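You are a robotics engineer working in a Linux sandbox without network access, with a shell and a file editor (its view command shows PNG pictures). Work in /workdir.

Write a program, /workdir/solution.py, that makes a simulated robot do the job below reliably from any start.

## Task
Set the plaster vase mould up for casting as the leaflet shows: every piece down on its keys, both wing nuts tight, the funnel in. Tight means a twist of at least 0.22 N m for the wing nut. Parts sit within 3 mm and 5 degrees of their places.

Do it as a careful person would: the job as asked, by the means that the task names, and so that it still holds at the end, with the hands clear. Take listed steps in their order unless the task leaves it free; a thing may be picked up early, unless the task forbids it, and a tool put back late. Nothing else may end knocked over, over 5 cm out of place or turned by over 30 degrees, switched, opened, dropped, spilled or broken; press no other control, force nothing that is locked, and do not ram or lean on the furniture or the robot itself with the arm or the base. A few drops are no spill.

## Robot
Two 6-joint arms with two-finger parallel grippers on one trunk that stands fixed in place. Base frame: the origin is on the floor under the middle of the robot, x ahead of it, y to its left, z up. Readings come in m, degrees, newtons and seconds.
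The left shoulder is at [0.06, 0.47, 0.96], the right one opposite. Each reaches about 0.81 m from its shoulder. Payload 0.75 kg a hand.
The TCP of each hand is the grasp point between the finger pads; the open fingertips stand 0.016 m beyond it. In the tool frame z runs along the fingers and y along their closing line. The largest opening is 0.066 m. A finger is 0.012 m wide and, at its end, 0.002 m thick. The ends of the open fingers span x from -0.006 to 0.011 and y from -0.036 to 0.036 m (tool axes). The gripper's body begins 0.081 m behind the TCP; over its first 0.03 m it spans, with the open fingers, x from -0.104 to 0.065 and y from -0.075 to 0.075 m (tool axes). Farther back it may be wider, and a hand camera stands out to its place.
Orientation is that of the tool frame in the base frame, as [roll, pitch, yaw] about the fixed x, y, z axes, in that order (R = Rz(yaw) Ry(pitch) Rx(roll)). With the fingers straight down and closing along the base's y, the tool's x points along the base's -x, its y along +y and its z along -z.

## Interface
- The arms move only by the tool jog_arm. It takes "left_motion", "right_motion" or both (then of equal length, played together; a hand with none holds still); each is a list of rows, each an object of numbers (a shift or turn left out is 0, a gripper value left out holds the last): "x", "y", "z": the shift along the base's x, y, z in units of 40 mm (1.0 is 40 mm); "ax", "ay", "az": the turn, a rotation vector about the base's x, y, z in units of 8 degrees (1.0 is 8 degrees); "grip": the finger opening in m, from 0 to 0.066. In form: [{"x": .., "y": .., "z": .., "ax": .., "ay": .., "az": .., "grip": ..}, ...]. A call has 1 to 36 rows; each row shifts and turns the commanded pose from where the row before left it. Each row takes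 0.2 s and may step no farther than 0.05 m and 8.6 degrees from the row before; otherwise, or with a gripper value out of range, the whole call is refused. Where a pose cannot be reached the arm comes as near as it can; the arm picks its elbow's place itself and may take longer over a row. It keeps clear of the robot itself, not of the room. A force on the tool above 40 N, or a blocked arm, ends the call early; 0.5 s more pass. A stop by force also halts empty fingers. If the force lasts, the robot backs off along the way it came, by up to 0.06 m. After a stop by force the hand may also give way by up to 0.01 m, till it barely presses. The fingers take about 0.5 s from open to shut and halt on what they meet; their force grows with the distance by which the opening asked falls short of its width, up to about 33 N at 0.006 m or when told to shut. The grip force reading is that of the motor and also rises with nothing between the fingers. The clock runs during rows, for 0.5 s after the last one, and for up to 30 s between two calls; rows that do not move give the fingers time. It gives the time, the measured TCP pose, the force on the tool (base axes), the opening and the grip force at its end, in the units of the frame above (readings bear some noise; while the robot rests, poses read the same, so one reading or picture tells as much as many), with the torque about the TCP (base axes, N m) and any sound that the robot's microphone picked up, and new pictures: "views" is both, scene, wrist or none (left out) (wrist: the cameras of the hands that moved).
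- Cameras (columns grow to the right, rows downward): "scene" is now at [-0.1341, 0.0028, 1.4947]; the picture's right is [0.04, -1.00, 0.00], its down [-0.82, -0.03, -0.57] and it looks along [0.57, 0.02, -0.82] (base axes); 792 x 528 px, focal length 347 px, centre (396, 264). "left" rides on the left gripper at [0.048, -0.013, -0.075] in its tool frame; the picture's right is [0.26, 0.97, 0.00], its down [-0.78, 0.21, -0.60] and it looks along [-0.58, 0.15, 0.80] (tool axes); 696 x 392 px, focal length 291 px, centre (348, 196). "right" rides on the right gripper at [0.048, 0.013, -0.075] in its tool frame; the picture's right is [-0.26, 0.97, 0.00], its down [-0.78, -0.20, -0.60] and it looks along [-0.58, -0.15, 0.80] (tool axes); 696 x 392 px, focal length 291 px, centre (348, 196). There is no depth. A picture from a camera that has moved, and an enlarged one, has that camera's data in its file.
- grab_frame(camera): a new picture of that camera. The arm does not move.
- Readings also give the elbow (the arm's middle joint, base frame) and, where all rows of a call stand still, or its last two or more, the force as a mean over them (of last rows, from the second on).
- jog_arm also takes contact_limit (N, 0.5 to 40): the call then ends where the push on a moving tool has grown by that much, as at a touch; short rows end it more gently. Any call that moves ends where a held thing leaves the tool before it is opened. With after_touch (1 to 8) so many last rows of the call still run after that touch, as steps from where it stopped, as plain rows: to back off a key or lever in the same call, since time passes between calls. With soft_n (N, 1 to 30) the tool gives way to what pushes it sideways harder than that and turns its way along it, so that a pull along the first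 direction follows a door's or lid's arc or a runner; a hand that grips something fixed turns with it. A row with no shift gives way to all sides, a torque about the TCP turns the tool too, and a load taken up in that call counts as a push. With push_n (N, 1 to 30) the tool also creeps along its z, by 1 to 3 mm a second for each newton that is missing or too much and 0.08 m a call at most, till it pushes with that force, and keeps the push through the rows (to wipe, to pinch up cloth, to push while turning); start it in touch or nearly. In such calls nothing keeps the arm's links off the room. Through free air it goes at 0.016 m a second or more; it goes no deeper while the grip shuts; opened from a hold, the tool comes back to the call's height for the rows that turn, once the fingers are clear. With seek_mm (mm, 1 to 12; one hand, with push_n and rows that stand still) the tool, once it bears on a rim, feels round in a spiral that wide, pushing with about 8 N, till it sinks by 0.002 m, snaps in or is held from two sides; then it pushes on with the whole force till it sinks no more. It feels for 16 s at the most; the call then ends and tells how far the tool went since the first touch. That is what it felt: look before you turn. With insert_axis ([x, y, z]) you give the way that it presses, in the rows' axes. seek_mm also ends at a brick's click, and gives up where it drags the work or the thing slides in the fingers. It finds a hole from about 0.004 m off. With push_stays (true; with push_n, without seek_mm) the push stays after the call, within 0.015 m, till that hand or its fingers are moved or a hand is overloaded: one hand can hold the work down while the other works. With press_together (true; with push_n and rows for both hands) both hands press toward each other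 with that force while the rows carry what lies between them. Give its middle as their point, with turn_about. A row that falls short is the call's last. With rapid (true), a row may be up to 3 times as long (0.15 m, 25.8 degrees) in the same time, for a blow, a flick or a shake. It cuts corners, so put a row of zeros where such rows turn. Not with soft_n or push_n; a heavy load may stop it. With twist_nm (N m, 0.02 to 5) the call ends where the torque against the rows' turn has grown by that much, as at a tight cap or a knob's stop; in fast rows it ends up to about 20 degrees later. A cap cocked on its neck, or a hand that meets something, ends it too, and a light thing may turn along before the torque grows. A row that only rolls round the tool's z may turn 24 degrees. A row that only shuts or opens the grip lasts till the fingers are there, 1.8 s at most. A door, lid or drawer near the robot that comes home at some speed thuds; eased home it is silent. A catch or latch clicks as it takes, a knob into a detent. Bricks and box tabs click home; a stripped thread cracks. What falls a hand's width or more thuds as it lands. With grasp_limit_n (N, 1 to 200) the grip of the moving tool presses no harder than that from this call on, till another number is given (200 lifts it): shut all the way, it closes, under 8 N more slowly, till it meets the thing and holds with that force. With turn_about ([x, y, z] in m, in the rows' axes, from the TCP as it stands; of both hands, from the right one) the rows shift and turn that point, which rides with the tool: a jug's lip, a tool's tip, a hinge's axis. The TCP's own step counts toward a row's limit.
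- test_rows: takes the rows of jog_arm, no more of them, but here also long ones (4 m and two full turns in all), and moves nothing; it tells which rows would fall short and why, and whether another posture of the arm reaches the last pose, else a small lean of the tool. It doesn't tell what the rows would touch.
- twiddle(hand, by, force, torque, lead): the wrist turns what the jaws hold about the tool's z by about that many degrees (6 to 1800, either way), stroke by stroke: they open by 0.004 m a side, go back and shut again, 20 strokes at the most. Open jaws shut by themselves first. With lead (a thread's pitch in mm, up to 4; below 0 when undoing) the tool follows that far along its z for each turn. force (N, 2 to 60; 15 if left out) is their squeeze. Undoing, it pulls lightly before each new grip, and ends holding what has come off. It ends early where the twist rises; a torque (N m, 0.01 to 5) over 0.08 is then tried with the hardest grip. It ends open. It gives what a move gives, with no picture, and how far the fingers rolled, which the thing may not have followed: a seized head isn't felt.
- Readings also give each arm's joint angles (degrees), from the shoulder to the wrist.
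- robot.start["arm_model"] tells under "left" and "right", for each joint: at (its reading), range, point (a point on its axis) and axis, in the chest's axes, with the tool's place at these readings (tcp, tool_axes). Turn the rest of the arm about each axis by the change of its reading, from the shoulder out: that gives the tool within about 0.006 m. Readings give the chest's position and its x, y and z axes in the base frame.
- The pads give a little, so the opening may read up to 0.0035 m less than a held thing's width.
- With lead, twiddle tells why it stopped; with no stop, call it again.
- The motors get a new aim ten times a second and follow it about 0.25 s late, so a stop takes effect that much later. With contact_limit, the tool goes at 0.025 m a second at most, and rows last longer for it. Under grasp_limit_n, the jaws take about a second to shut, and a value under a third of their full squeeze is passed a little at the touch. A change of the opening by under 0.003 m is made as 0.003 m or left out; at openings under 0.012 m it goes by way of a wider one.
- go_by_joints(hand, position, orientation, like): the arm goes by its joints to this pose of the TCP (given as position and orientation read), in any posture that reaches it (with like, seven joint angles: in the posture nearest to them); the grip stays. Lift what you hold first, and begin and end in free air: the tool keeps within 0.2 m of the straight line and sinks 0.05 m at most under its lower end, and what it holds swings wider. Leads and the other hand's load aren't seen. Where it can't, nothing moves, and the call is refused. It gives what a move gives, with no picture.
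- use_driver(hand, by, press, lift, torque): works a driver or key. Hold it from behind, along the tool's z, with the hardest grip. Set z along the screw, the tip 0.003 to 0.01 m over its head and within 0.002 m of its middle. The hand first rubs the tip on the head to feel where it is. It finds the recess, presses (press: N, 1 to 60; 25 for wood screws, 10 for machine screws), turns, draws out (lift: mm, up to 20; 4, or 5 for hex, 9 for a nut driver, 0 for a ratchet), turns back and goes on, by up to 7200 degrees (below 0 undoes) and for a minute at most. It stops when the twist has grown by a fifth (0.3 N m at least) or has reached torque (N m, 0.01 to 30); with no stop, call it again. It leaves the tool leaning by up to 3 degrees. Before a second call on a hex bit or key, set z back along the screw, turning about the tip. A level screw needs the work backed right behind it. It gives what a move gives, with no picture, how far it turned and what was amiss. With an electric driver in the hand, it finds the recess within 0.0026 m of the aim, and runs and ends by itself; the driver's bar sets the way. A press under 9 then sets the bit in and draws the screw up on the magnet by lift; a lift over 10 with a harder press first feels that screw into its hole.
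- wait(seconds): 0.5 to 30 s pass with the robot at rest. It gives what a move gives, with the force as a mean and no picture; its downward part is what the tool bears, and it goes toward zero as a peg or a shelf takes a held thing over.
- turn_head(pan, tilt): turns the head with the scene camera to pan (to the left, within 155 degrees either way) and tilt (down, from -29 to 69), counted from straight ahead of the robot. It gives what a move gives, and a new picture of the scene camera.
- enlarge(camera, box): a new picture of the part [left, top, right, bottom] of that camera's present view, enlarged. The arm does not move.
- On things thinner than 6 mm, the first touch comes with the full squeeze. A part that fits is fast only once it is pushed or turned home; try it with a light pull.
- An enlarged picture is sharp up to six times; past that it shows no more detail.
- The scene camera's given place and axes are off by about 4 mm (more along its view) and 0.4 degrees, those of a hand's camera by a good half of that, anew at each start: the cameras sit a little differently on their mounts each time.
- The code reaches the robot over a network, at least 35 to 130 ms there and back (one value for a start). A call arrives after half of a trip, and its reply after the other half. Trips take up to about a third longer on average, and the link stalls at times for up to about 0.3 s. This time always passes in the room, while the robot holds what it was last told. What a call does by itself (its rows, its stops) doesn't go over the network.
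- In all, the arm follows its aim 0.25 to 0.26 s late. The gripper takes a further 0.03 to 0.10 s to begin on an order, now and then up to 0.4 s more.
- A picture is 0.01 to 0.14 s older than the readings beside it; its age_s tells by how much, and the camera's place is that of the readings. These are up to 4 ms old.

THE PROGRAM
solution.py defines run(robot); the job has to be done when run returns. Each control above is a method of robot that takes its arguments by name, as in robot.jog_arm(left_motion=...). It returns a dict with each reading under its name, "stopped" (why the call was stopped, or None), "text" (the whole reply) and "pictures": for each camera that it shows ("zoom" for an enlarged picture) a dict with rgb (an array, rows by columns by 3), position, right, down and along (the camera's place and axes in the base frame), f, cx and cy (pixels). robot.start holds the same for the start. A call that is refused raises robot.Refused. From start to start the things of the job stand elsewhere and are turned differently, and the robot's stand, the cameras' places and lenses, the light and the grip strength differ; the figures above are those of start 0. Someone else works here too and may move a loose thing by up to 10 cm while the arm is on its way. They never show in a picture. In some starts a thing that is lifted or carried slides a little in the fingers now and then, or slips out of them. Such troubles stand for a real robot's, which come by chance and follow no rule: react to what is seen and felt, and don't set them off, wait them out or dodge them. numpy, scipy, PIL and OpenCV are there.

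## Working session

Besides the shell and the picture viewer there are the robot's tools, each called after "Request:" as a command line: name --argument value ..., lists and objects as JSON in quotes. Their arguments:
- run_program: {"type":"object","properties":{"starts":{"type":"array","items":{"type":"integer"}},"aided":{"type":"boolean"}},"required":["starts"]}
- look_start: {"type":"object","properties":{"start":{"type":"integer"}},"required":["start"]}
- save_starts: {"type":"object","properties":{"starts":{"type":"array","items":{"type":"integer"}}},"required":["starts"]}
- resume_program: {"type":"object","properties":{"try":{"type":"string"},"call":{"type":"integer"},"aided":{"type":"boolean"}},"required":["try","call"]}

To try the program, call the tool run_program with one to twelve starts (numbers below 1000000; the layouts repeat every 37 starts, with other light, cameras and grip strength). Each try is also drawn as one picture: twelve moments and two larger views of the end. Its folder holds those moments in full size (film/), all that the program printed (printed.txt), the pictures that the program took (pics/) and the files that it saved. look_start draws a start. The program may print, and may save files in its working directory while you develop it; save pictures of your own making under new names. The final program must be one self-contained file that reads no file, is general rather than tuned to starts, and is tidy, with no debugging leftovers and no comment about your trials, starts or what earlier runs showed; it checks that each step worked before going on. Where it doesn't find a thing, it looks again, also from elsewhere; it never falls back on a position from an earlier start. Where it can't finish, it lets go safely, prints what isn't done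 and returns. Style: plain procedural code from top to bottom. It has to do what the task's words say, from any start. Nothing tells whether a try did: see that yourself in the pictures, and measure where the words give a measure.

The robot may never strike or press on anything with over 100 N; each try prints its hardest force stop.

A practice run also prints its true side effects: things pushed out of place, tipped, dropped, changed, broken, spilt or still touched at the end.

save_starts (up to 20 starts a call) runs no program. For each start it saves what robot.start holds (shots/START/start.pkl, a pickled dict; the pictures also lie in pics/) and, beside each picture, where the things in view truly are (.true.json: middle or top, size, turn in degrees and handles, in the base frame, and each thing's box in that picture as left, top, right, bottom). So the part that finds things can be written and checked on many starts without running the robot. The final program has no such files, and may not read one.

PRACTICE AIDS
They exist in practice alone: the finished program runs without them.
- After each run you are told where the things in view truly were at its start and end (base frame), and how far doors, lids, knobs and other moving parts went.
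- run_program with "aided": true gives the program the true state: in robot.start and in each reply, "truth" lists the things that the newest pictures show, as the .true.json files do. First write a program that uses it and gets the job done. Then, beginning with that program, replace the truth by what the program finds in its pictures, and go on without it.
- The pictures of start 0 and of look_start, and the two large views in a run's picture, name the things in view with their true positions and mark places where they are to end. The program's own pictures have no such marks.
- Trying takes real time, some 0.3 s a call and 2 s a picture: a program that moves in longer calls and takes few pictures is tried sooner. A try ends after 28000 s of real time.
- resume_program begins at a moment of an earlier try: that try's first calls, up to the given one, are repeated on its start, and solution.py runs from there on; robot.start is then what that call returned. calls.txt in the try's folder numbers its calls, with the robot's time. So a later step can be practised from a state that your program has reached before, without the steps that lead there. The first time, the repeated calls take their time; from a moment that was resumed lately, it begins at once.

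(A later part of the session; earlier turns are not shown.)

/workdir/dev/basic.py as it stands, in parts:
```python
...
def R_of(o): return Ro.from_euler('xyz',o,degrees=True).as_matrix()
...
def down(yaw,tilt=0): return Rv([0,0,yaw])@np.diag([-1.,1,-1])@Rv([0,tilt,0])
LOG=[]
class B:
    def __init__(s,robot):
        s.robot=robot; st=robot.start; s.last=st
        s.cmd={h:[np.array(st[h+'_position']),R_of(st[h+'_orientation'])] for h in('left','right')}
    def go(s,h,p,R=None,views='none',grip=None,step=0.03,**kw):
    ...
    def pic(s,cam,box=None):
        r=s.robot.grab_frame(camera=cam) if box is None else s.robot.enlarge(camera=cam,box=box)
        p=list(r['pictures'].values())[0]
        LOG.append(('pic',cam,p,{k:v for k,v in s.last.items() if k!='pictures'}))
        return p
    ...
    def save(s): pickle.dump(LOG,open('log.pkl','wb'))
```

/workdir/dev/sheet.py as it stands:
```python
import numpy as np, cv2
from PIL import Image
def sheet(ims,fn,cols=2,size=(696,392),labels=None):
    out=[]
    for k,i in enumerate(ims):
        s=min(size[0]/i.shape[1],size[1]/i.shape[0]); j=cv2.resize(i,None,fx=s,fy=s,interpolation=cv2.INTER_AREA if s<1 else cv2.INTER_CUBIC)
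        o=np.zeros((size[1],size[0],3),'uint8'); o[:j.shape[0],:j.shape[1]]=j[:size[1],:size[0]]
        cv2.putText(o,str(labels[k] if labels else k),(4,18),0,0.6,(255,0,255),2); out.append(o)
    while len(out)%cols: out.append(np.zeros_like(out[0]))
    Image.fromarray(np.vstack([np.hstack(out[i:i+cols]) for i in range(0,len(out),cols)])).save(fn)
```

View /tmp/a.png

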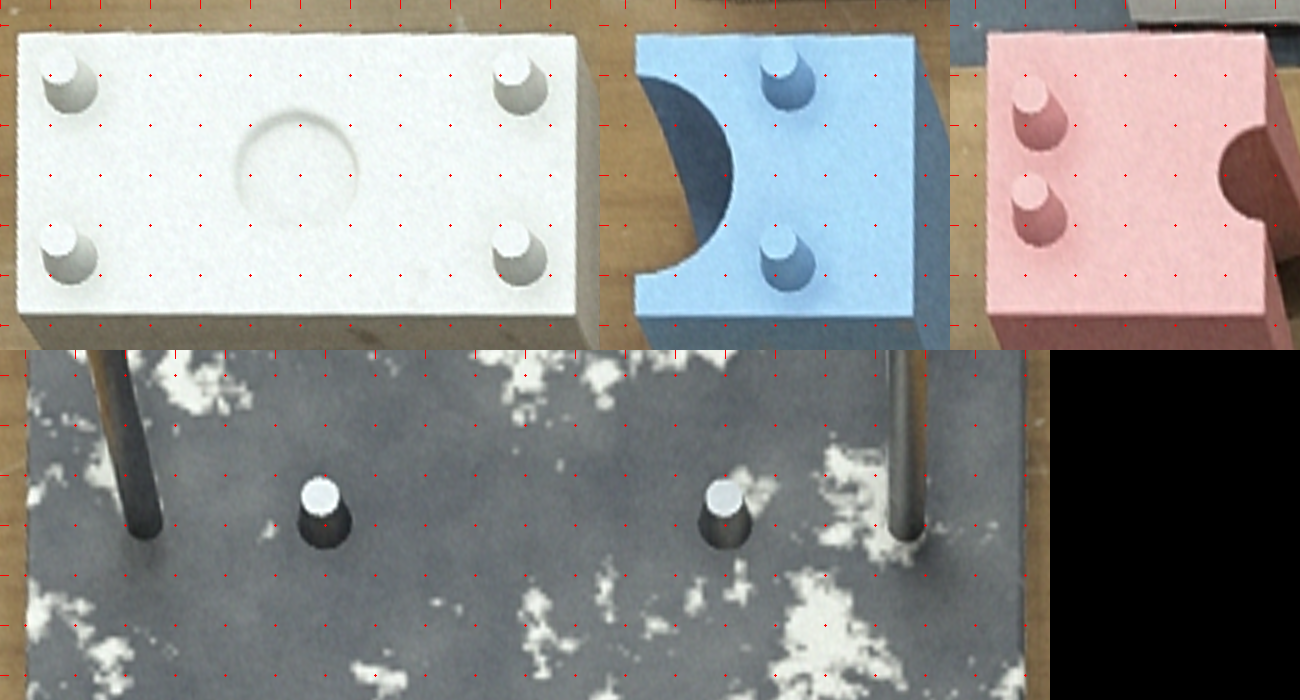

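```bash
cd /workdir; cat > dev/p0_head.py <<'E'
"""Sets the plaster vase mould up for casting: foot, halves, top, bar, wing nuts, funnel."""
import itertools

import cv2
import numpy as np
from scipy.spatial import ConvexHull
from scipy.spatial.transform import Rotation

MM = 0.001
X, Y, Z = np.eye(3)


# ---------------------------------------------------------------- poses

def pose(at=(0, 0, 0), turn=(0, 0, 0)):
    """A 4 x 4 pose from a position and a rotation vector in degrees."""
    T = np.eye(4)
    T[:3, :3] = cv2.Rodrigues(np.radians(np.array(turn, float)))[0]
    T[:3, 3] = at
    return T


def flat(x, y, z, yaw=0.0):
    return pose((x, y, z), (0, 0, yaw))


def inv(T):
    back = np.eye(4)
    back[:3, :3] = T[:3, :3].T
    back[:3, 3] = -T[:3, :3].T @ T[:3, 3]
    return back


def carry(T, points):
    return np.asarray(points) @ T[:3, :3].T + T[:3, 3]


def size(v):
    return float(np.linalg.norm(v))


def yaw_of(T):
    return float(np.degrees(np.arctan2(T[1, 0], T[0, 0])))


def tilt_of(T):
    return float(np.degrees(np.arccos(np.clip(T[2, 2], -1, 1))))


def wrap(angle, period=360.0):
    return (angle + period / 2) % period - period / 2


def gap(goal, now):
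    """Shift (m) and turn (degrees), in the outer axes, that take one pose to another."""
    turn = Rotation.from_matrix(goal[:3, :3] @ now[:3, :3].T).as_rotvec(degrees=True)
    return goal[:3, 3] - now[:3, 3], turn


def nudged(T, shift=(0, 0, 0), turn=(0, 0, 0)):
    """The pose shifted, and turned about its own origin, in the outer axes."""
    new = pose(T[:3, 3] + shift, turn)
    new[:3, :3] = new[:3, :3] @ T[:3, :3]
    return new


def raised(T, height):
    return nudged(T, (0, 0, height))

E
cat > dev/p1_shapes.py <<'E'

# ---------------------------------------------------------------- shapes (drawn in mm)
# An edge sample is a row: point, tangent, the normals of its two faces, 1 if it is a hollow edge.

def line(a, b, face1, face2, step=2.0):
    a, b = np.array(a, float), np.array(b, float)
    count = max(2, round(size(b - a) / step))
    points = a + np.outer((np.arange(count) + 0.5) / count, b - a)
    rest = np.r_[(b - a) / size(b - a), face1, face2, 0]
    return np.c_[points * MM, np.tile(rest, (count, 1))]


def arc(x, y, z, radius, face=1, wall=1, slope=0.0, hollow=0, span=360, step=2.0):
    """A level circle between a flat face (up or down) and a wall (outward or inward)."""
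    count = max(8, round(np.radians(span) * radius / step))
    a = np.radians(span) * ((np.arange(count) + 0.5) / count - 0.5)
    c, s, o = np.cos(a), np.sin(a), np.zeros(count)
    return np.c_[(x + radius * c) * MM, (y + radius * s) * MM, o + z * MM, -s, c, o,
                 o, o, o + face, wall * c, wall * s, o + slope, o + hollow]


def block(length, width, height, notch=(0, 0)):
    """Edges of a block; notch gives the radii of a cavity in its -x face, below and above."""
    a, b, edges = length / 2, width / 2, []
    for z, face, radius in ((0, -Z, notch[0]), (height, Z, notch[1])):
        edges.append(line((a, -b, z), (a, b, z), face, X))
        for s in (-1, 1):
            edges.append(line((-a, s * b, z), (a, s * b, z), face, s * Y))
            edges.append(line((-a, s * radius, z), (-a, s * b, z), face, -X))
    for sx, sy in itertools.product((-1, 1), repeat=2):
        edges.append(line((sx * a, sy * b, 0), (sx * a, sy * b, height), sx * X, sy * Y))
    return edges


def box(xs, ys, zs):
    return np.array(list(itertools.product(xs, ys, zs)), float)


def drum(x, y, z0, r0, z1, r1):
    a = np.radians(np.arange(0, 360, 45))
    return np.vstack([np.c_[x + r * np.cos(a), y + r * np.sin(a), 0 * a + z]
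                      for z, r in ((z0, r0), (z1, r1))])


def solid(corners):
    """The planes of the convex body round these corners."""
    planes = ConvexHull(np.array(corners, float) * MM).equations
    return planes[np.unique(planes.round(6), axis=0, return_index=True)[1]]


def shape(dims, edges, solids, cones=(), keys=(), period=180):
    """cones are x, y, z0, r0, z1, r1; keys stand on the top face; period is the symmetry."""
    edges, cones, top = list(edges), list(cones), dims[2]
    for x, y in keys:
        edges += [arc(x, y, top + KEY_HEIGHT, KEY_TIP, slope=0.37),
                  arc(x, y, top, KEY_ROOT, slope=0.37, hollow=1)]
        cones.append((x, y, top, KEY_ROOT, top + KEY_HEIGHT, KEY_TIP))
    return {"dims": np.array(dims) * MM, "edges": np.vstack(edges), "period": period,
            "cones": np.array(cones, float).reshape(-1, 6) * MM,
            "solids": [solid(s) for s in solids]}


def slab(dims, extra=(), notch=(0, 0), solids=(), **more):
    body = box((-dims[0] / 2, dims[0] / 2), (-dims[1] / 2, dims[1] / 2), (0, dims[2]))
    return shape(dims, block(*dims, notch) + list(extra), [body] + list(solids), **more)


def half(notch, keys):
    return slab((56, 56, HALF_H), [arc(-28, 0, HALF_H, notch[1], wall=-1, span=180)], notch,
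                keys=keys, period=360)


KEY_ROOT, KEY_TIP, KEY_HEIGHT = 5.5, 3.3, 6.0
FOOT_H, HALF_H, BASE_H = 18, 36, 12
ROD_X, ROD_TOP, ROD_R = 76, 148, 3.8
SHAPES = {}
def make():
  SHAPES.update({
    "base": slab((200, 110, BASE_H), [arc(s * ROD_X, 0, ROD_TOP, ROD_R - 0.8, slope=1) for s in (-1, 1)],
                 solids=[drum(s * ROD_X, 0, 12, 4.5, ROD_TOP, 4.5) for s in (-1, 1)],
                 cones=[(s * ROD_X, 0, 14, ROD_R, ROD_TOP - 2, ROD_R) for s in (-1, 1)],
                 keys=[(-40, 0), (40, 0)]),
    "foot": slab((112, 56, FOOT_H), keys=itertools.product((-45, 45), (-17, 17))),
    "blue": half((12, 20), [(2, -18), (2, 18)]),
    "pink": half((20, 9), [(17.5, -9.5), (17.5, 9.5)]),
    "top": slab((112, 56, 16), [arc(0, 0, 16, 9, wall=-1)]),
    "bar": slab((184, 36, 12), [arc(x, 0, 12, r, wall=-1, step=1)
                                for x, r in ((-ROD_X, 5), (0, 9), (ROD_X, 5))]),
  })
make()
E
cat > dev/p2_fit.py <<'E'

# ---------------------------------------------------------------- fitting shapes to pictures
# A view rides on a rig (a hand or the head); poses maps the names of rigs and things to poses.

def camera_pose(picture):
    T = np.eye(4)
    axes = np.array([picture[k] for k in ("right", "down", "along")], float).T
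    u, _, vt = np.linalg.svd(axes)
    T[:3, :3], T[:3, 3] = u @ vt, picture["position"]
    return T


def make_view(picture, rig, mount):
    return {"rig": rig, "mount": mount, "f": picture["f"], "blurs": {},
            "centre": np.array([picture["cx"], picture["cy"]]) - 0.5,
            "rgb": np.asarray(picture["rgb"], np.float32)[..., :3]}


def blurred(view, step):
    if step not in view["blurs"]:
        view["blurs"][step] = cv2.GaussianBlur(view["rgb"], (0, 0), 0.8 * step)
    return view["blurs"][step]


def project(view, camera, points):
    """Pixels and depths of points."""
    q = (points - camera[:3, 3]) @ camera[:3, :3]
    depth = np.maximum(q[..., 2], 1e-3)
    return view["centre"] + view["f"] * q[..., :2] / depth[..., None], depth


def sample(image, pixels):
    pixels = pixels.astype(np.float32)
    return cv2.remap(image, pixels[..., 0], pixels[..., 1], cv2.INTER_LINEAR,
                     borderMode=cv2.BORDER_REPLICATE)


def within(view, pixels, margin=3):
    height, width = view["rgb"].shape[:2]
    return np.all((pixels >= margin) & (pixels <= (width - 1 - margin, height - 1 - margin)), axis=-1)


def hidden(points, eye, solids):
    """Which points lie behind one of the solids, given as (planes, pose)."""
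    behind = np.zeros(len(points), bool)
    for planes, T in solids:
        back = inv(T)
        near = carry(back, points) @ planes[:, :3].T + planes[:, 3] + 0.2 * MM
        rate = planes[:, :3] @ carry(back, eye) + planes[:, 3] + 0.2 * MM - near
        cross = -near / np.where(np.abs(rate) < 1e-12, 1e-12, rate)
        enter = np.where(rate < 0, cross, 0).max(axis=1)
        leave = np.where(rate >= 0, cross, 1).min(axis=1)
        behind |= np.maximum(enter, 0) < np.minimum(leave, 1)
    return behind


def outline(form, eye):
    """Points and tangents of the edges that face an eye, all in the thing's own frame."""
    edges = form["edges"]
    sight = eye - edges[:, :3]
    sight /= np.linalg.norm(sight, axis=1)[:, None]
    one, two = (np.sum(sight * edges[:, k:k + 3], axis=1) for k in (6, 9))
    low, high = np.minimum(one, two), np.maximum(one, two)
    shown = np.where(edges[:, 12] > 0, low > 0.05, high > 0.05)
    rows = [edges[shown, :6]]
    for x, y, z0, r0, z1, r1 in form["cones"]:
        spread = (r0 + (r1 - r0) / (z1 - z0) * (eye[2] - z0)) / np.hypot(eye[0] - x, eye[1] - y)
        if abs(spread) < 0.95:
            for side in (-1, 1):
                a = np.arctan2(eye[1] - y, eye[0] - x) + side * np.arccos(spread)
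                ends = [np.array([x + r * np.cos(a), y + r * np.sin(a), z]) / MM
                        for z, r in ((z0, r0), (z1, r1))]
                rows.append(line(*ends, Z, Z)[:, :6])
    rows = np.vstack(rows)
    return rows[:, :3], rows[:, 3:]


def visible_edges(view, poses, name, forms):
    """The thing's edge samples that a view shows: own points, pixels, picture normals, depths."""
    camera, T = poses[view["rig"]] @ view["mount"], poses[name]
    own, tangents = outline(forms[name], carry(inv(T), camera[:3, 3]))
    points = carry(T, own)
    pixels, depth = project(view, camera, points)
    along = project(view, camera, points + 1e-4 * tangents @ T[:3, :3].T)[0] - pixels
    length = np.linalg.norm(along, axis=1)
    keep = within(view, pixels) & (depth > 0.015) & (length * depth / view["f"] > 2e-5)
    keep[keep] = ~hidden(points[keep], camera[:3, 3], solids_of(poses, forms))
    normals = along[keep, ::-1] * (-1, 1) / length[keep, None]
    return own[keep], pixels[keep], normals, depth[keep]


def solids_of(poses, forms):
    return [(planes, poses[name]) for name, form in forms.items() if name in poses
            for planes in form["solids"]]


def edges_across(view, pixels, normals, spread):
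    """Offsets and strengths of the picture's edges along each sample's normal."""
    step = int(np.clip(np.median(spread) / 2.5, 1, 4))
    count = int(np.clip(3 * spread.max() / step + 2, 4, 30))
    offsets = step * np.arange(-count, count + 1.0)
    grid = pixels[:, None] + offsets[:, None] * normals[:, None]
    along = normals[:, None, ::-1] * (1, -1)
    colours = sum(sample(blurred(view, step), grid + k * step * along) for k in (-1.5, 0, 1.5)) / 3
    change = (colours[:, 2:] - colours[:, :-2]) / 2
    grey = change.mean(axis=2, keepdims=True)
    slope = np.linalg.norm(grey + 2 * (change - grey), axis=2)
    before, peak, after = slope[:, :-2], slope[:, 1:-1], slope[:, 2:]
    fine = 0.5 * (before - after) / np.minimum(before - 2 * peak + after, -1e-6)
    strength = np.where((peak >= before) & (peak > after), peak ** 2 / (peak ** 2 + 64), 0)
    return offsets[2:-2] + step * np.clip(fine, -0.5, 0.5), strength


def fit(links, poses, forms, free, spreads=(2.0, 1.2, 0.7, 0.4, 0.25)):
    """Moves the free poses till the edges of each (view, thing) link lie on the picture's.

    free maps a name to (expected pose, its slack in mm and degrees about the outer axes).
    Gives for each link the share of its samples that lie on an edge, and their number.
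    """
    column = {name: 6 * k for k, name in enumerate(free)}
    support = [(0.0, 0)] * len(links)
    for spread_mm in spreads:
        traces = []
        for k, (view, name) in enumerate(links):
            own, pixels, normals, depth = visible_edges(view, poses, name, forms)
            support[k] = (0.0, 0)
            if len(own) >= 4:
                spread = np.maximum(spread_mm * MM * view["f"] / depth, 0.8)
                traces.append((k, own, pixels, normals, spread,
                               *edges_across(view, pixels, normals, spread)))
        for _ in range(3):
            H, g = np.zeros((6 * len(free),) * 2), np.zeros(6 * len(free))
            for name, (expected, slack) in free.items():
                shift, turn = gap(expected, poses[name])
                weight = 1 / np.r_[np.array(slack[:3]) * MM, np.radians(slack[3:])] ** 2
                span = np.arange(6) + column[name]
                H[span, span] += weight
                g[span] += weight * np.r_[shift, np.radians(turn)]
            for k, own, pixels, normals, spread, offsets, strength in traces:
                view, name = links[k]
                camera, points = poses[view["rig"]] @ view["mount"], carry(poses[name], own)
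                now, depth = project(view, camera, points)
                miss = offsets - np.sum((now - pixels) * normals, axis=1)[:, None]
                pull = strength * np.exp(-0.5 * (miss / spread[:, None]) ** 2)
                total = pull.sum(axis=1)
                support[k] = (float(np.mean(pull.max(axis=1) > 0.15)), len(own))
                error = np.sum(pull * miss, axis=1) / (total + 1e-9)
                weight = total / (total + 0.2) / (1.0 + spread ** 2)
                inward = np.c_[normals * view["f"], -np.sum(normals * (now - view["centre"]), axis=1)]
                rate = inward / depth[:, None] @ camera[:3, :3].T
                J = np.zeros((len(own), len(g)))
                for key, sign in ((name, 1), (view["rig"], -1)):
                    if key in free:
                        lever = np.cross(points - poses[key][:3, 3], rate)
                        J[:, column[key]:column[key] + 6] += sign * np.c_[rate, lever]
                H += J.T @ (J * weight[:, None])
                g += J.T @ (weight * error)
            step = np.linalg.solve(H, g)
            for name, c in column.items():
                poses[name] = nudged(poses[name], step[c:c + 3], np.degrees(step[c + 3:c + 6]))
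    fit.cov = np.linalg.inv(H)
    return support

E
cat > dev/tools.py <<'E'
import sys,json,pickle,glob,time
sys.path.insert(0,'/workdir/dev')
from sheet import sheet
from PIL import Image
for _f in sorted(glob.glob('/workdir/dev/p[0-9]_*.py')): exec(compile(open(_f).read(),_f,'exec'))
np.set_printoptions(precision=4,suppress=True,linewidth=170)
def loadpic(path):
    c=json.load(open(path+'.json')); c['rgb']=np.array(Image.open(path+'.png').convert('RGB')); return c
def overlay(view,poses,names,forms,scale=1):
    im=cv2.resize(view['rgb'],None,fx=scale,fy=scale,interpolation=cv2.INTER_CUBIC).clip(0,255).astype('uint8')
    for n in names:
        own,px,nr,d=visible_edges(view,poses,n,forms)
        for p in px: cv2.circle(im,tuple(((p+.5)*scale*16-8).astype(int)),12,(255,0,0),-1,cv2.LINE_AA,4)
    return im
def tpose(t):
    return flat(t['centre'][0],t['centre'][1],t['foot_top_z'][0],t['yaw'])
KIND={'mould clamp base':'base','white mould foot':'foot','blue mould half':'blue','pink mould half':'pink','yellow mould top':'top','wooden clamp bar':'bar','green slip funnel':'funnel','wing nut':'nut','mould ware board':'board'}
def truth(things):
    P={}
    for t in things:
        k=KIND.get(t['name'])
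        if k is None: continue
        if k in('blue','pink','nut'): k+='2' if k+'1' in P else '1'
        P[k]=tpose(t)
    return P
def start_truth(s): return truth(json.load(open(f'/workdir/shots/{s%37}/pics/000_scene.true.json'))['things'])
def read_pose(r,h):
    T=np.eye(4); T[:3,:3]=Rotation.from_euler('xyz',r[h+'_orientation'],degrees=True).as_matrix(); T[:3,3]=r[h+'_position']; return T
E
cat > /tmp/t1.py <<'E'
exec(open('/workdir/dev/tools.py').read())
import p1 if False else None
E
cat > /tmp/t1.py <<'E'
exec(open('/workdir/dev/tools.py').read())
poses=start_truth(0)
names=['base','foot','blue1','blue2','pink1','pink2','top','bar']
pics=[loadpic(f'/workdir/runs/001_start0/pics/{n}_zoom') for n in('007','008','009')]
views=[make_view(p,'scene',np.eye(4)) for p in pics]
C=camera_pose(pics[0]); poses['scene']=nudged(C,(-.0061,.0061,.0002),np.degrees([-7.4e-3,-1.4e-3,-1e-3]))
forms={n:SHAPES[n.rstrip('12')] for n in names}
links=[(v,n) for v in views for n in names]
free={'scene':(C,[4,4,6,.4,.4,.4])}
for n in names: free[n]=(poses[n],[.4,.4,.05,.02,.02,.4])
t=time.time(); s=fit(links,poses,forms,free); print(time.time()-t)
print([(l[1],round(x[0],2),x[1]) for l,x in zip(links,s) if x[1]]); print(gap(poses['scene'],C))
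sheet([overlay(v,poses,names,forms,2) for v in views[:1]],'/tmp/a.png',1,(1584,1056))
pickle.dump(poses,open('/tmp/poses0.pkl','wb'))
E
python3 /tmp/t1.py
```

```text
0.2001667022705078
[('base', 0.89, 250), ('foot', 0.95, 385), ('blue1', 0.91, 285), ('blue2', 0.96, 273), ('pink1', 0.97, 260), ('pink2', 0.96, 260), ('bar', 1.0, 61), ('base', 0.9, 485), ('top', 0.96, 25), ('bar', 1.0, 72), ('base', 0.85, 451), ('top', 0.98, 304), ('bar', 0.98, 443)]
(array([-0.0053,  0.    ,  0.0024]), array([-0.2393, -0.0334,  0.2516]))
```

View /tmp/a.png

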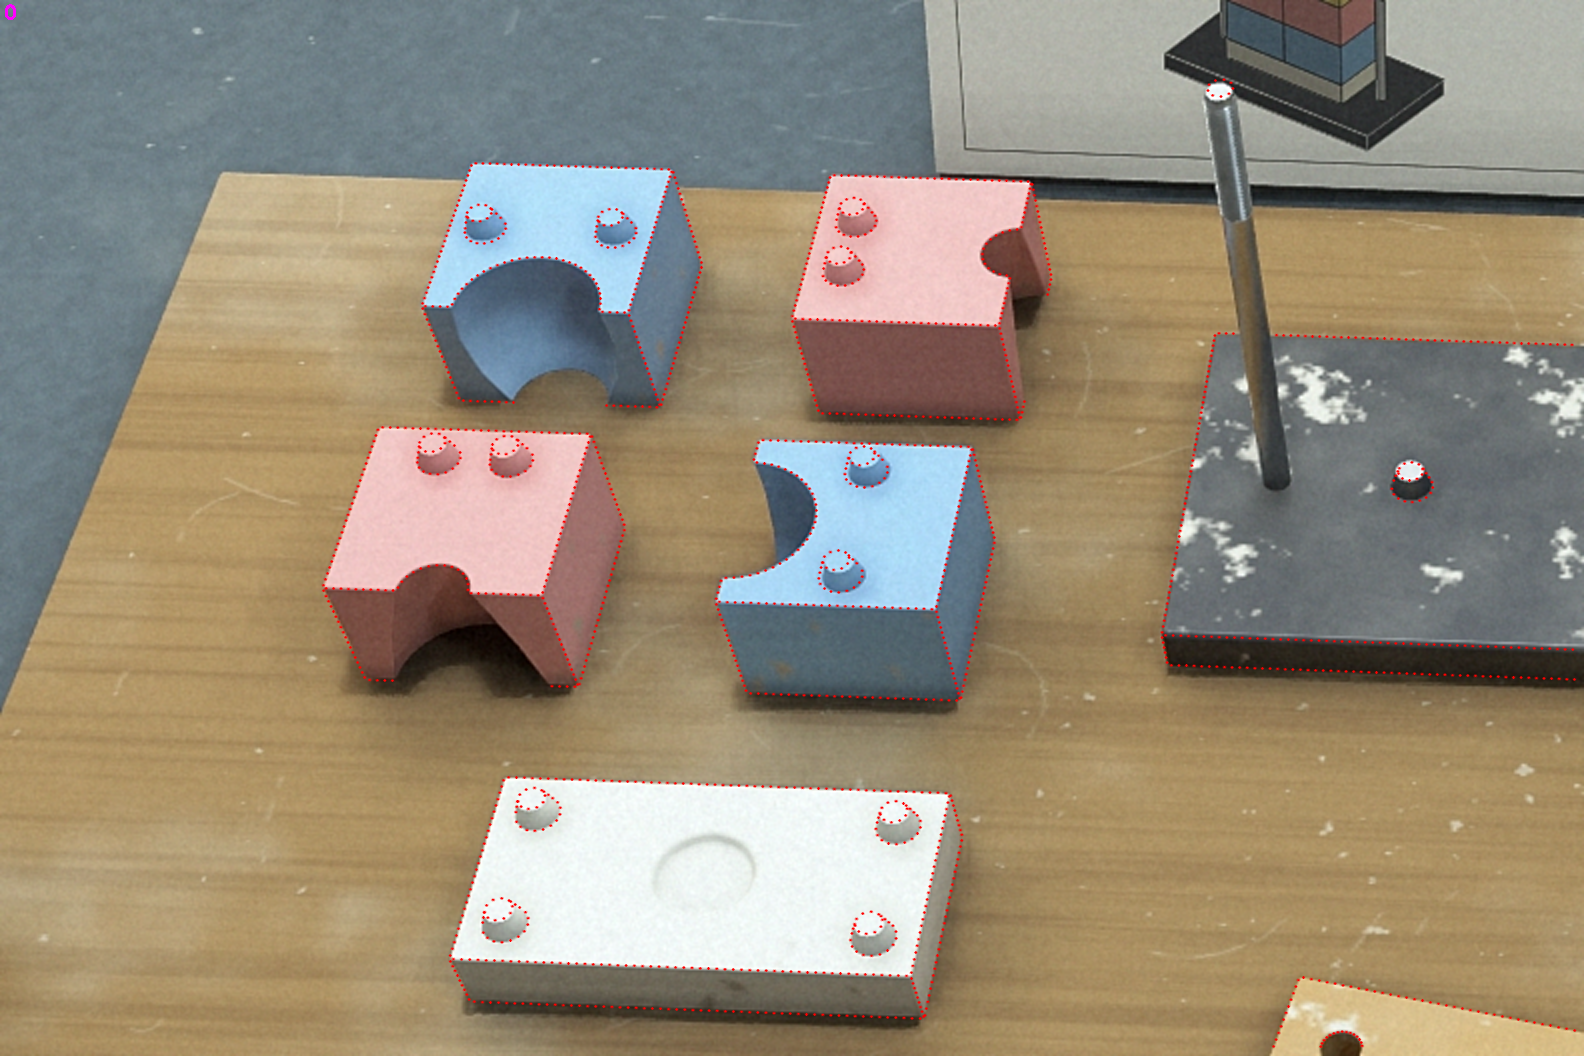

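```bash
cd /workdir; cat >> dev/basic.py <<'E'
def shot(b,h,target,zoom):
    r=b.last; Rh=R_of(r[h+'_orientation']); p=np.array(r[h+'_position'])
    s=b.robot.start; c=s['pictures'][h]; R0=R_of(s[h+'_orientation']); p0=np.array(s[h+'_position'])
    Rc=Rh@R0.T@np.array([c['right'],c['down'],c['along']]).T; pc=p+Rh@R0.T@(np.array(c['position'])-p0)
    q=(np.array(target)-pc)@Rc; u=348+c['f']*q[0]/q[2]; v=196+c['f']*q[1]/q[2]
    w,hh=int(348/zoom),int(196/zoom); u=int(np.clip(u,w,696-w)); v=int(np.clip(v,hh,392-hh))
    return b.pic(h,[u-w,v-hh,u+w,v+hh])
def above(b,h,t,yaw,height,ahead=0.0,tilt=0):
    R=down(yaw,tilt); p=np.array(t)+[0,0,height]+down(yaw)[:,0]*ahead
    return b.go(h,p,R)
E
cat dev/basic.py > solution.py; cat >> solution.py <<'E'
def run(robot):
    b=B(robot)
    b.go('left',[0.3,0.42,1.0],down(0))
    nut=[0.337,-0.111,0.77]; fun=[0.578,-0.129,0.786]
    for yaw in(-80,-37,10,53,100,143):
        above(b,'right',nut,yaw,0.05,0.01); shot(b,'right',nut,3)
    for yaw in(53,10,-37):
        above(b,'right',nut,yaw,0.035,0.17,-5); shot(b,'right',nut,6)
    b.go('right',[0.36,-0.2,0.9],down(0))
    for yaw,ah in((0,0.16),(30,0.16),(20,0.09)):
        above(b,'right',fun,yaw,0.04,ah,-8); shot(b,'right',fun,3)
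    b.go('right',[0.36,-0.2,0.9],down(0))
    top=[0.377,-0.235,0.77]
    for yaw in(21,80):
        above(b,'right',top,yaw,0.06,0.03); shot(b,'right',top,1.4)
    b.go('right',[0.3,-0.4,0.95],down(0))
    LOG.append(('mark','left'))
    for t,yaws,z in(([.39,.28,.775],(-90,-30),1.4),([.49,.26,.785],(-90,-30,30),2),([.49,.36,.785],(-60,0,60),2),([.336,.045,.77],(-100,-70),1.2)):
        for yaw in yaws:
            above(b,'left',t,yaw,0.07,0.03); shot(b,'left',t,z)
    b.go('left',[0.40,0.1,0.95],down(0))
    for yaw in(-60,-20,20):
        above(b,'left',[.53,.156,.9],yaw,0.05,0.06); b.pic('left'); shot(b,'left',[.53,.156,.89],3)
    LOG.append(('mark','roll'))
    p=np.array([.43,.27,.90])
    for yaw in(-120,-90,-60,-30,0,30,60,90,120,90,60,30,0,-30,-60,-90):
        b.go('left',p,down(yaw)); b.pic('left')
    LOG.append(('mark','steps'))
    p=np.array([.44,.27,.86])
    for ax in range(3):
        for d in(1,1,1,1,2,2,-1,-1,-1,-1,-2,-2):
            p[ax]+=d*.001; b.go('left',p,down(-90)); b.pic('left')
    b.save()
E
```

```text
(no output)
```

Request:
run_program --starts '[0]' --aided true

```text
start 0: the program ran to its end; ended at 133 s after 166 calls; force stops 0; side effects: none; picture: runs/005_start0/film.png
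truly, at the start (base frame, m): mould clamp base middle [0.53, 0.08, 0.834], turned -90.0 degrees; white mould foot middle [0.39, 0.28, 0.772], turned -90.0 degrees; blue mould half middle [0.49, 0.26, 0.781], turned -90.0 degrees; blue mould half middle [0.59, 0.36, 0.781], turned 0.0 degrees; pink mould half middle [0.59, 0.26, 0.781], turned 90.0 degrees; pink mould half middle [0.49, 0.36, 0.781], turned 0.0 degrees; yellow mould top middle [0.377, -0.235, 0.768], turned -159.0 degrees; wooden clamp bar middle [0.336, 0.045, 0.766], turned -101.0 degrees; green slip funnel middle [0.578, -0.129, 0.786], turned -4.0 degrees; wing nut middle [0.598, -0.072, 0.77], turned 29.0 degrees; wing nut middle [0.337, -0.111, 0.77], turned -37.0 degrees; mould ware board middle [0.49, 0.08, 0.763], turned -90.0 degrees; mould leaflet middle [0.759, 0.063, 0.883], turned -90.0 degrees
truly, at the end (base frame, m): mould clamp base middle [0.53, 0.08, 0.834], turned -90.0 degrees; white mould foot middle [0.39, 0.28, 0.772], turned -90.0 degrees; blue mould half middle [0.49, 0.26, 0.781], turned -90.0 degrees; blue mould half middle [0.59, 0.36, 0.781], turned 0.0 degrees; pink mould half middle [0.59, 0.26, 0.781], turned 90.0 degrees; pink mould half middle [0.49, 0.36, 0.781], turned 0.0 degrees; yellow mould top middle [0.377, -0.235, 0.768], turned -159.0 degrees; wooden clamp bar middle [0.336, 0.045, 0.766], turned -101.0 degrees; green slip funnel middle [0.578, -0.129, 0.786], turned -4.0 degrees; wing nut middle [0.598, -0.072, 0.77], turned 29.0 degrees; wing nut middle [0.337, -0.111, 0.77], turned -37.0 degrees; mould ware board middle [0.49, 0.08, 0.763], turned -90.0 degrees; mould leaflet middle [0.759, 0.063, 0.883], turned -90.0 degrees
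9, -64.3] None [1.4, -1.7, -1.0] 0.066 0.1
left [0.44  0.276 0.86 ] [0.4371, 0.2773, 0.8554] [-177.5, 0.1, 89.9] [26.5, 23.6, 0.0, 97.7, 1.3, 60.9, -64.2] None [0.0, 0.1, -0.4] 0.066 0.0
left [0.44  0.275 0.86 ] [0.4372, 0.2772, 0.8556] [-177.5, 0.1, 90.0] [26.5, 23.6, 0.0, 97.7, 1.3, 60.9, -64.2] None [-0.4, 0.1, -1.5] 0.066 0.1
left [0.44  0.274 0.86 ] [0.4368, 0.2764, 0.8559] [-177.6, 0.1, 90.0] [26.7, 23.6, 0.0, 97.7, 1.3, 60.9, -64.0] None [0.5, -0.6, -0.7] 0.066 0.0
left [0.44  0.272 0.86 ] [0.4365, 0.2756, 0.8562] [-177.6, 0.1, 90.0] [26.8, 23.6, 0.0, 97.6, 1.3, 60.9, -63.9] None [-1.2, -0.2, -1.7] 0.066 0.1
left [0.44 0.27 0.86] [0.4361, 0.2734, 0.8568] [-177.7, 0.1, 90.0] [27.0, 23.6, 0.0, 97.5, 1.3, 60.9, -63.6] None [-2.0, 1.3, -1.5] 0.066 0.1
left [0.44  0.27  0.861] [0.436, 0.2729, 0.8572] [-177.7, 0.1, 90.0] [27.1, 23.6, 0.0, 97.4, 1.3, 61.0, -63.6] None [-1.9, 1.5, -1.2] 0.066 0.1
left [0.44  0.27  0.862] [0.4357, 0.2732, 0.8577] [-177.6, 0.0, 90.0] [27.1, 23.6, 0.0, 97.4, 1.3, 61.3, -63.6] None [-1.5, 1.1, -1.5] 0.066 0.0
left [0.44  0.27  0.863] [0.4359, 0.273, 0.858] [-177.6, 0.1, 90.0] [27.1, 23.5, 0.0, 97.3, 1.3, 61.3, -63.6] None [-2.1, 1.1, -1.6] 0.066 0.1
left [0.44  0.27  0.864] [0.4356, 0.2732, 0.8584] [-177.4, 0.0, 90.0] [27.1, 23.5, 0.0, 97.2, 1.3, 61.6, -63.6] None [-0.2, 0.5, -1.9] 0.066 0.1
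left [0.44  0.27  0.866] [0.436, 0.2729, 0.8597] [-177.4, -0.1, 90.0] [27.1, 23.5, 0.0, 97.0, 1.3, 61.9, -63.5] None [-0.4, -0.1, -1.2] 0.066 0.0
left [0.44  0.27  0.868] [0.4355, 0.2729, 0.8603] [-177.2, -0.1, 90.0] [27.1, 23.5, 0.0, 96.9, 1.3, 62.3, -63.5] None [-0.6, 0.5, -2.8] 0.066 0.0
left [0.44  0.27  0.867] [0.4357, 0.2728, 0.8606] [-177.2, -0.1, 90.0] [27.1, 23.5, 0.0, 96.8, 1.3, 62.3, -63.5] None [0.5, -0.6, -2.5] 0.066 0.0
left [0.44  0.27  0.866] [0.4359, 0.2727, 0.8609] [-177.3, -0.1, 90.0] [27.1, 23.4, 0.0, 96.8, 1.3, 62.3, -63.5] None [1.7, -1.5, -0.3] 0.066 0.0
left [0.44  0.27  0.865] [0.4363, 0.2725, 0.861] [-177.4, 0.0, 90.0] [27.2, 23.4, 0.0, 96.8, 1.3, 62.2, -63.5] None [1.1, -0.7, -0.8] 0.066 0.0
left [0.44  0.27  0.864] [0.4366, 0.2722, 0.8611] [-177.5, 0.0, 90.0] [27.2, 23.4, 0.0, 96.8, 1.3, 62.1, -63.5] None [0.5, -0.4, -0.3] 0.066 0.1
left [0.44  0.27  0.862] [0.4378, 0.2718, 0.8615] [-177.8, 0.2, 90.0] [27.2, 23.4, 0.0, 96.8, 1.3, 61.7, -63.5] None [2.0, -0.8, -0.5] 0.066 0.1
left [0.44 0.27 0.86] [0.4387, 0.2712, 0.8611] [-178.1, 0.3, 90.0] [27.2, 23.4, 0.0, 96.8, 1.3, 61.4, -63.5] None [0.8, 0.0, 0.2] 0.066 0.0
```

```bash
cd /workdir; python3 - <<'E'
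exec(open('/workdir/dev/tools.py').read())
L=pickle.load(open('runs/005_start0/log.pkl','rb'))
P=[l[2] for l in L if l[0]=='pic']
sheet([P[i]['rgb'] for i in(1,3,6,7,8,9,10,11)],'/tmp/a.png',labels=(1,3,6,7,8,9,10,11))
E
```

```text
(no output)
```

View /tmp/a.png

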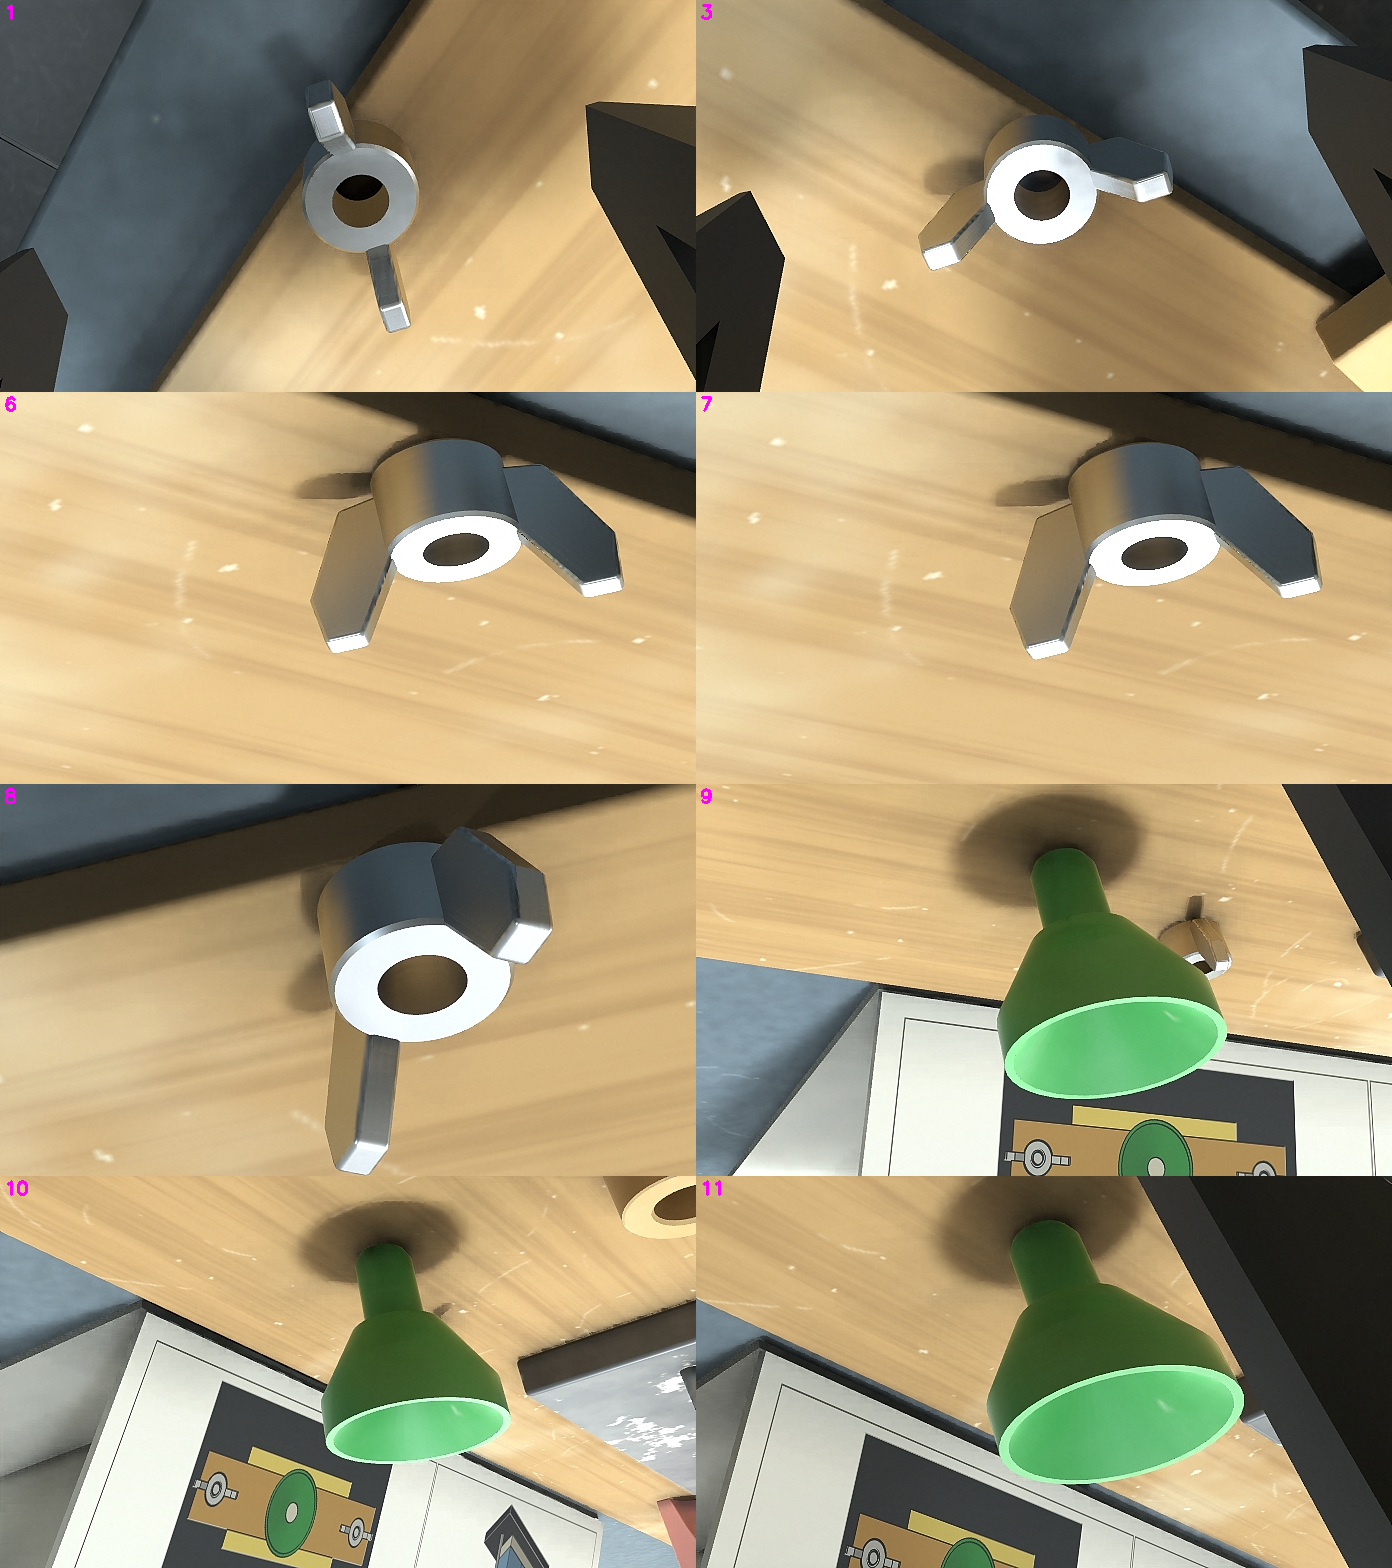

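```bash
cd /workdir; cat >> dev/p2_fit.py <<'E'

def edge_maps(rgb, bins=8):
    """For each of some directions, how clearly an edge runs across it at each pixel."""
    smooth = cv2.GaussianBlur(rgb, (0, 0), 0.7)
    smooth = 2 * smooth - smooth.mean(axis=2, keepdims=True)
    gx, gy = (cv2.Sobel(smooth, cv2.CV_32F, *d) / 8 for d in ((1, 0), (0, 1)))
    xx, xy, yy = (np.einsum("ijk,ijk->ij", a, b) for a, b in ((gx, gx), (gx, gy), (gy, gy)))
    maps = []
    for a in np.arange(bins) * np.pi / bins:
        across = (xx - yy) * np.float32(np.cos(2 * a)) + xy * np.float32(2 * np.sin(2 * a))
        maps.append(across / (xx + yy + 100))
    return np.array(maps)


def votes(maps, pixels, normals, low, high):
    """Mean edge match of the samples for each whole shift from low up to high (column, row)."""
    bins, height, width = maps.shape
    total = np.zeros((high[1] - low[1], high[0] - low[0]), np.float32)
    which = np.round(np.arctan2(normals[:, 1], normals[:, 0]) * bins / np.pi).astype(int) % bins
    for (u, v), k in zip(np.round(pixels).astype(int) + low, which):
        u0, v0 = max(u, 0), max(v, 0)
        u1, v1 = min(u + total.shape[1], width), min(v + total.shape[0], height)
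        if u1 > u0 and v1 > v0:
            total[v0 - v:v1 - v, u0 - u:u1 - u] += maps[k, v0:v1, u0:u1]
    return total / max(len(pixels), 1)


def peaks(score, count, apart):
    """The (value, column, row) of the highest separate peaks."""
    score, found = score.copy(), []
    for _ in range(count):
        _, value, _, (u, v) = cv2.minMaxLoc(score)
        found.append((value, u, v))
        cv2.circle(score, (u, v), apart, -1.0, -1)
    return found


def likely_shifts(view, poses, names, forms, reach_mm, count=3):
    """Shifts across the view (m, outer axes) that bring the things' edges onto the picture's."""
    camera = poses[view["rig"]] @ view["mount"]
    seen = [visible_edges(view, poses, name, forms) for name in names]
    pixels, normals, depth = (np.concatenate([s[k] for s in seen]) for k in (1, 2, 3))
    if len(pixels) < 12:
        return []
    per_mm = view["f"] * MM / np.median(depth)
    cell_mm = np.clip(np.ptp(pixels, axis=0).max() / per_mm / 60, 0.6, 1.3)
    scale = min(1.0, 1 / (per_mm * cell_mm))
    maps = edge_maps(cv2.resize(view["rgb"], None, fx=scale, fy=scale, interpolation=cv2.INTER_AREA))
    maps = np.array([cv2.GaussianBlur(m, (0, 0), 1.0) for m in maps])
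    reach = int(reach_mm * per_mm * scale) + 2
    score = votes(maps, (pixels + 0.5) * scale - 0.5, normals, (-reach, -reach), (reach + 1, reach + 1))
    return [camera[:3, :2] @ (np.array([u, v]) - reach) * MM / (scale * per_mm)
            for _, u, v in peaks(score, count, 4)]

E
cat > dev/parfit.py <<'E'
from scipy.spatial import cKDTree
def parfit(links,poses,build,par,free,names,spreads=(1,.6,.4,.3,.25,.25),slack=2.0):
    par0=dict(par); col={n:6*k for k,n in enumerate(free)}; N=6*len(free)
    for sp in spreads:
        forms=build(par); alt=[build({**par,n:par[n]+.01}) for n in names]
        H=np.zeros((N+len(names),)*2); g=np.zeros(len(H)); errs=[]
        for name,(e,sl) in free.items():
            s,t=gap(e,poses[name]); w=1/np.r_[np.array(sl[:3])*MM,np.radians(sl[3:])]**2; i=np.arange(6)+col[name]; H[i,i]+=w; g[i]+=w*np.r_[s,np.radians(t)]
        for k,n in enumerate(names): H[N+k,N+k]+=1/slack**2; g[N+k]+=(par0[n]-par[n])/slack**2
        for view,name in links:
            own,px,nr,d=visible_edges(view,poses,name,forms)
            if len(own)<4: continue
            spread=np.maximum(sp*MM*view['f']/d,.8); off,st=edges_across(view,px,nr,spread)
            pull=st*np.exp(-.5*(off/spread[:,None])**2); tot=pull.sum(1); err=(pull*off).sum(1)/(tot+1e-9); w=tot/(tot+.2)/(1+spread**2)
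            errs.append((err*d/view['f']/MM)[tot>.3])
            cam=poses[view['rig']]@view['mount']; pts=carry(poses[name],own)
            rate=np.c_[nr*view['f'],-np.sum(nr*(px-view['centre']),1)]/d[:,None]@cam[:3,:3].T
            J=np.zeros((len(own),len(g)))
            for key,sg in((name,1),(view['rig'],-1)):
                if key in free: J[:,col[key]:col[key]+6]+=sg*np.c_[rate,np.cross(pts-poses[key][:3,3],rate)]
            eye=carry(inv(poses[name]),cam[:3,3])
            for k,a in enumerate(alt):
                o2=outline(a[name],eye)[0]; dd,ii=cKDTree(o2).query(own); dp=(o2[ii]-own)*(dd<3e-5)[:,None]
                J[:,N+k]=np.sum((dp@poses[name][:3,:3].T)*rate,1)/.01
            H+=J.T@(J*w[:,None]); g+=J.T@(w*err)
        x=np.linalg.solve(H,g)
        for n,c in col.items(): poses[n]=nudged(poses[n],x[c:c+3],np.degrees(x[c+3:c+6]))
        for k,n in enumerate(names): par[n]+=x[N+k]
    sd=np.sqrt(np.diag(np.linalg.inv(H)))[N:]
    print('rms mm',np.concatenate(errs).std().round(3),' '.join(f'{n}={par[n]:.2f}({s:.2f})' for n,s in zip(names,sd)))
    return par
E
cat > /tmp/t2.py <<'E'
exec(open('/workdir/dev/tools.py').read()); exec(open('/workdir/dev/parfit.py').read())
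def finger(p,s):
    z0,z1=p['zt'],-22
    c=lambda xk,yk,z:np.array([p[xk],s*p[yk],z])
    a0,a1,b0,b1=c('x0','y0',z0),c('x1','y0',z0),c('X0','y1',z1),c('X1','y1',z1)
    o0,o1=c('x1','t0',z0),c('X2','t1',z1)
    e=[line(a0,a1,-s*Y,Z,1),line(a0,b0,-s*Y,-X),line(o0,o1,s*Y,X),line(a1,b1,-s*Y,X)]
    return e
def build(p):
    f=shape((1,1,1),finger(p,1)+finger(p,-1),[])
    return {'g':f}
par=dict(zt=16,x0=-.5,x1=8,X0=-17,X1=24,X2=24,y0=33,y1=33,t0=34.5,t1=46)
poses={'g':np.eye(4)}; links=[]; free={}
for s in range(12):
    st=pickle.load(open(f'/workdir/shots/{s}/start.pkl','rb'))
    for h in('left','right'):
        pic=st['pictures'][h]; M=inv(read_pose(st,h))@camera_pose(pic); k=f'{h}{s}'
        poses[k]=M; free[k]=(M,[2,2,2,.2,.2,.2]); links.append((make_view(pic,k,np.eye(4)),'g'))
        if s<2: print(M)
for v,_ in links:
    sh=likely_shifts(v,poses,['g'],build(par),5,1); poses[v['rig']]=nudged(poses[v['rig']],-sh[0])
parfit(links,poses,build,par,free,['x0','x1','X0','X1','X2','t0','t1','y1'],spreads=(2,2,1.5,1,1,.6,.6,.4,.3,.25,.25),slack=5)
D=np.array([np.r_[gap(poses[k],free[k][0])[0]*1000,gap(poses[k],free[k][0])[1]] for k in free]); print(D.mean(0),D.std(0)); print(D[:6])
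sheet([overlay(links[i][0],poses,['g'],build(par)) for i in(0,1,6,9)],'/tmp/a.png')
E
python3 /tmp/t2.py
```

```text
[[ 0.2572 -0.7753 -0.5768  0.0483]
 [ 0.9664  0.2053  0.1549 -0.0122]
 [-0.0017 -0.5973  0.802  -0.0754]
 [ 0.      0.      0.      1.    ]]
[[-0.2551 -0.7762 -0.5766  0.0477]
 [ 0.9669 -0.2059 -0.1507  0.0121]
 [-0.0018 -0.596   0.803  -0.0749]
 [ 0.      0.      0.      1.    ]]
[[ 0.2572 -0.7757 -0.5764  0.0479]
 [ 0.9664  0.2066  0.1532 -0.0119]
 [ 0.0003 -0.5964  0.8027 -0.0753]
 [ 0.      0.      0.      1.    ]]
[[-0.2543 -0.7769 -0.576   0.0484]
 [ 0.9671 -0.2038 -0.1521  0.0122]
 [ 0.0007 -0.5958  0.8031 -0.0749]
 [ 0.      0.      0.      1.    ]]
rms mm 0.15 x0=-1.57(0.41) x1=8.78(0.41) X0=-13.27(0.49) X1=20.74(0.41) X2=16.39(0.47) t0=32.07(0.19) t1=54.60(1.03) y1=35.77(0.15)
[ 0.0495 -0.6977 -2.2025 -0.0034 -0.0139 -0.0097] [1.2487 1.6181 3.2375 0.2025 0.0934 0.3545]
[[ 0.9515 -0.0023 -4.6391  0.0812 -0.015  -0.1709]
 [ 0.4503 -0.015  -3.4659 -0.3279 -0.0175  0.5335]
 [-0.7333 -1.5523 -0.8128  0.1737 -0.0532 -0.3425]
 [-1.4996 -1.571  -1.5578 -0.0921 -0.1908  0.303 ]
 [-0.0128 -1.5668 -3.4832  0.147   0.0446 -0.2761]
 [-0.6247 -1.9463  1.195  -0.134   0.0078  0.2218]]
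```

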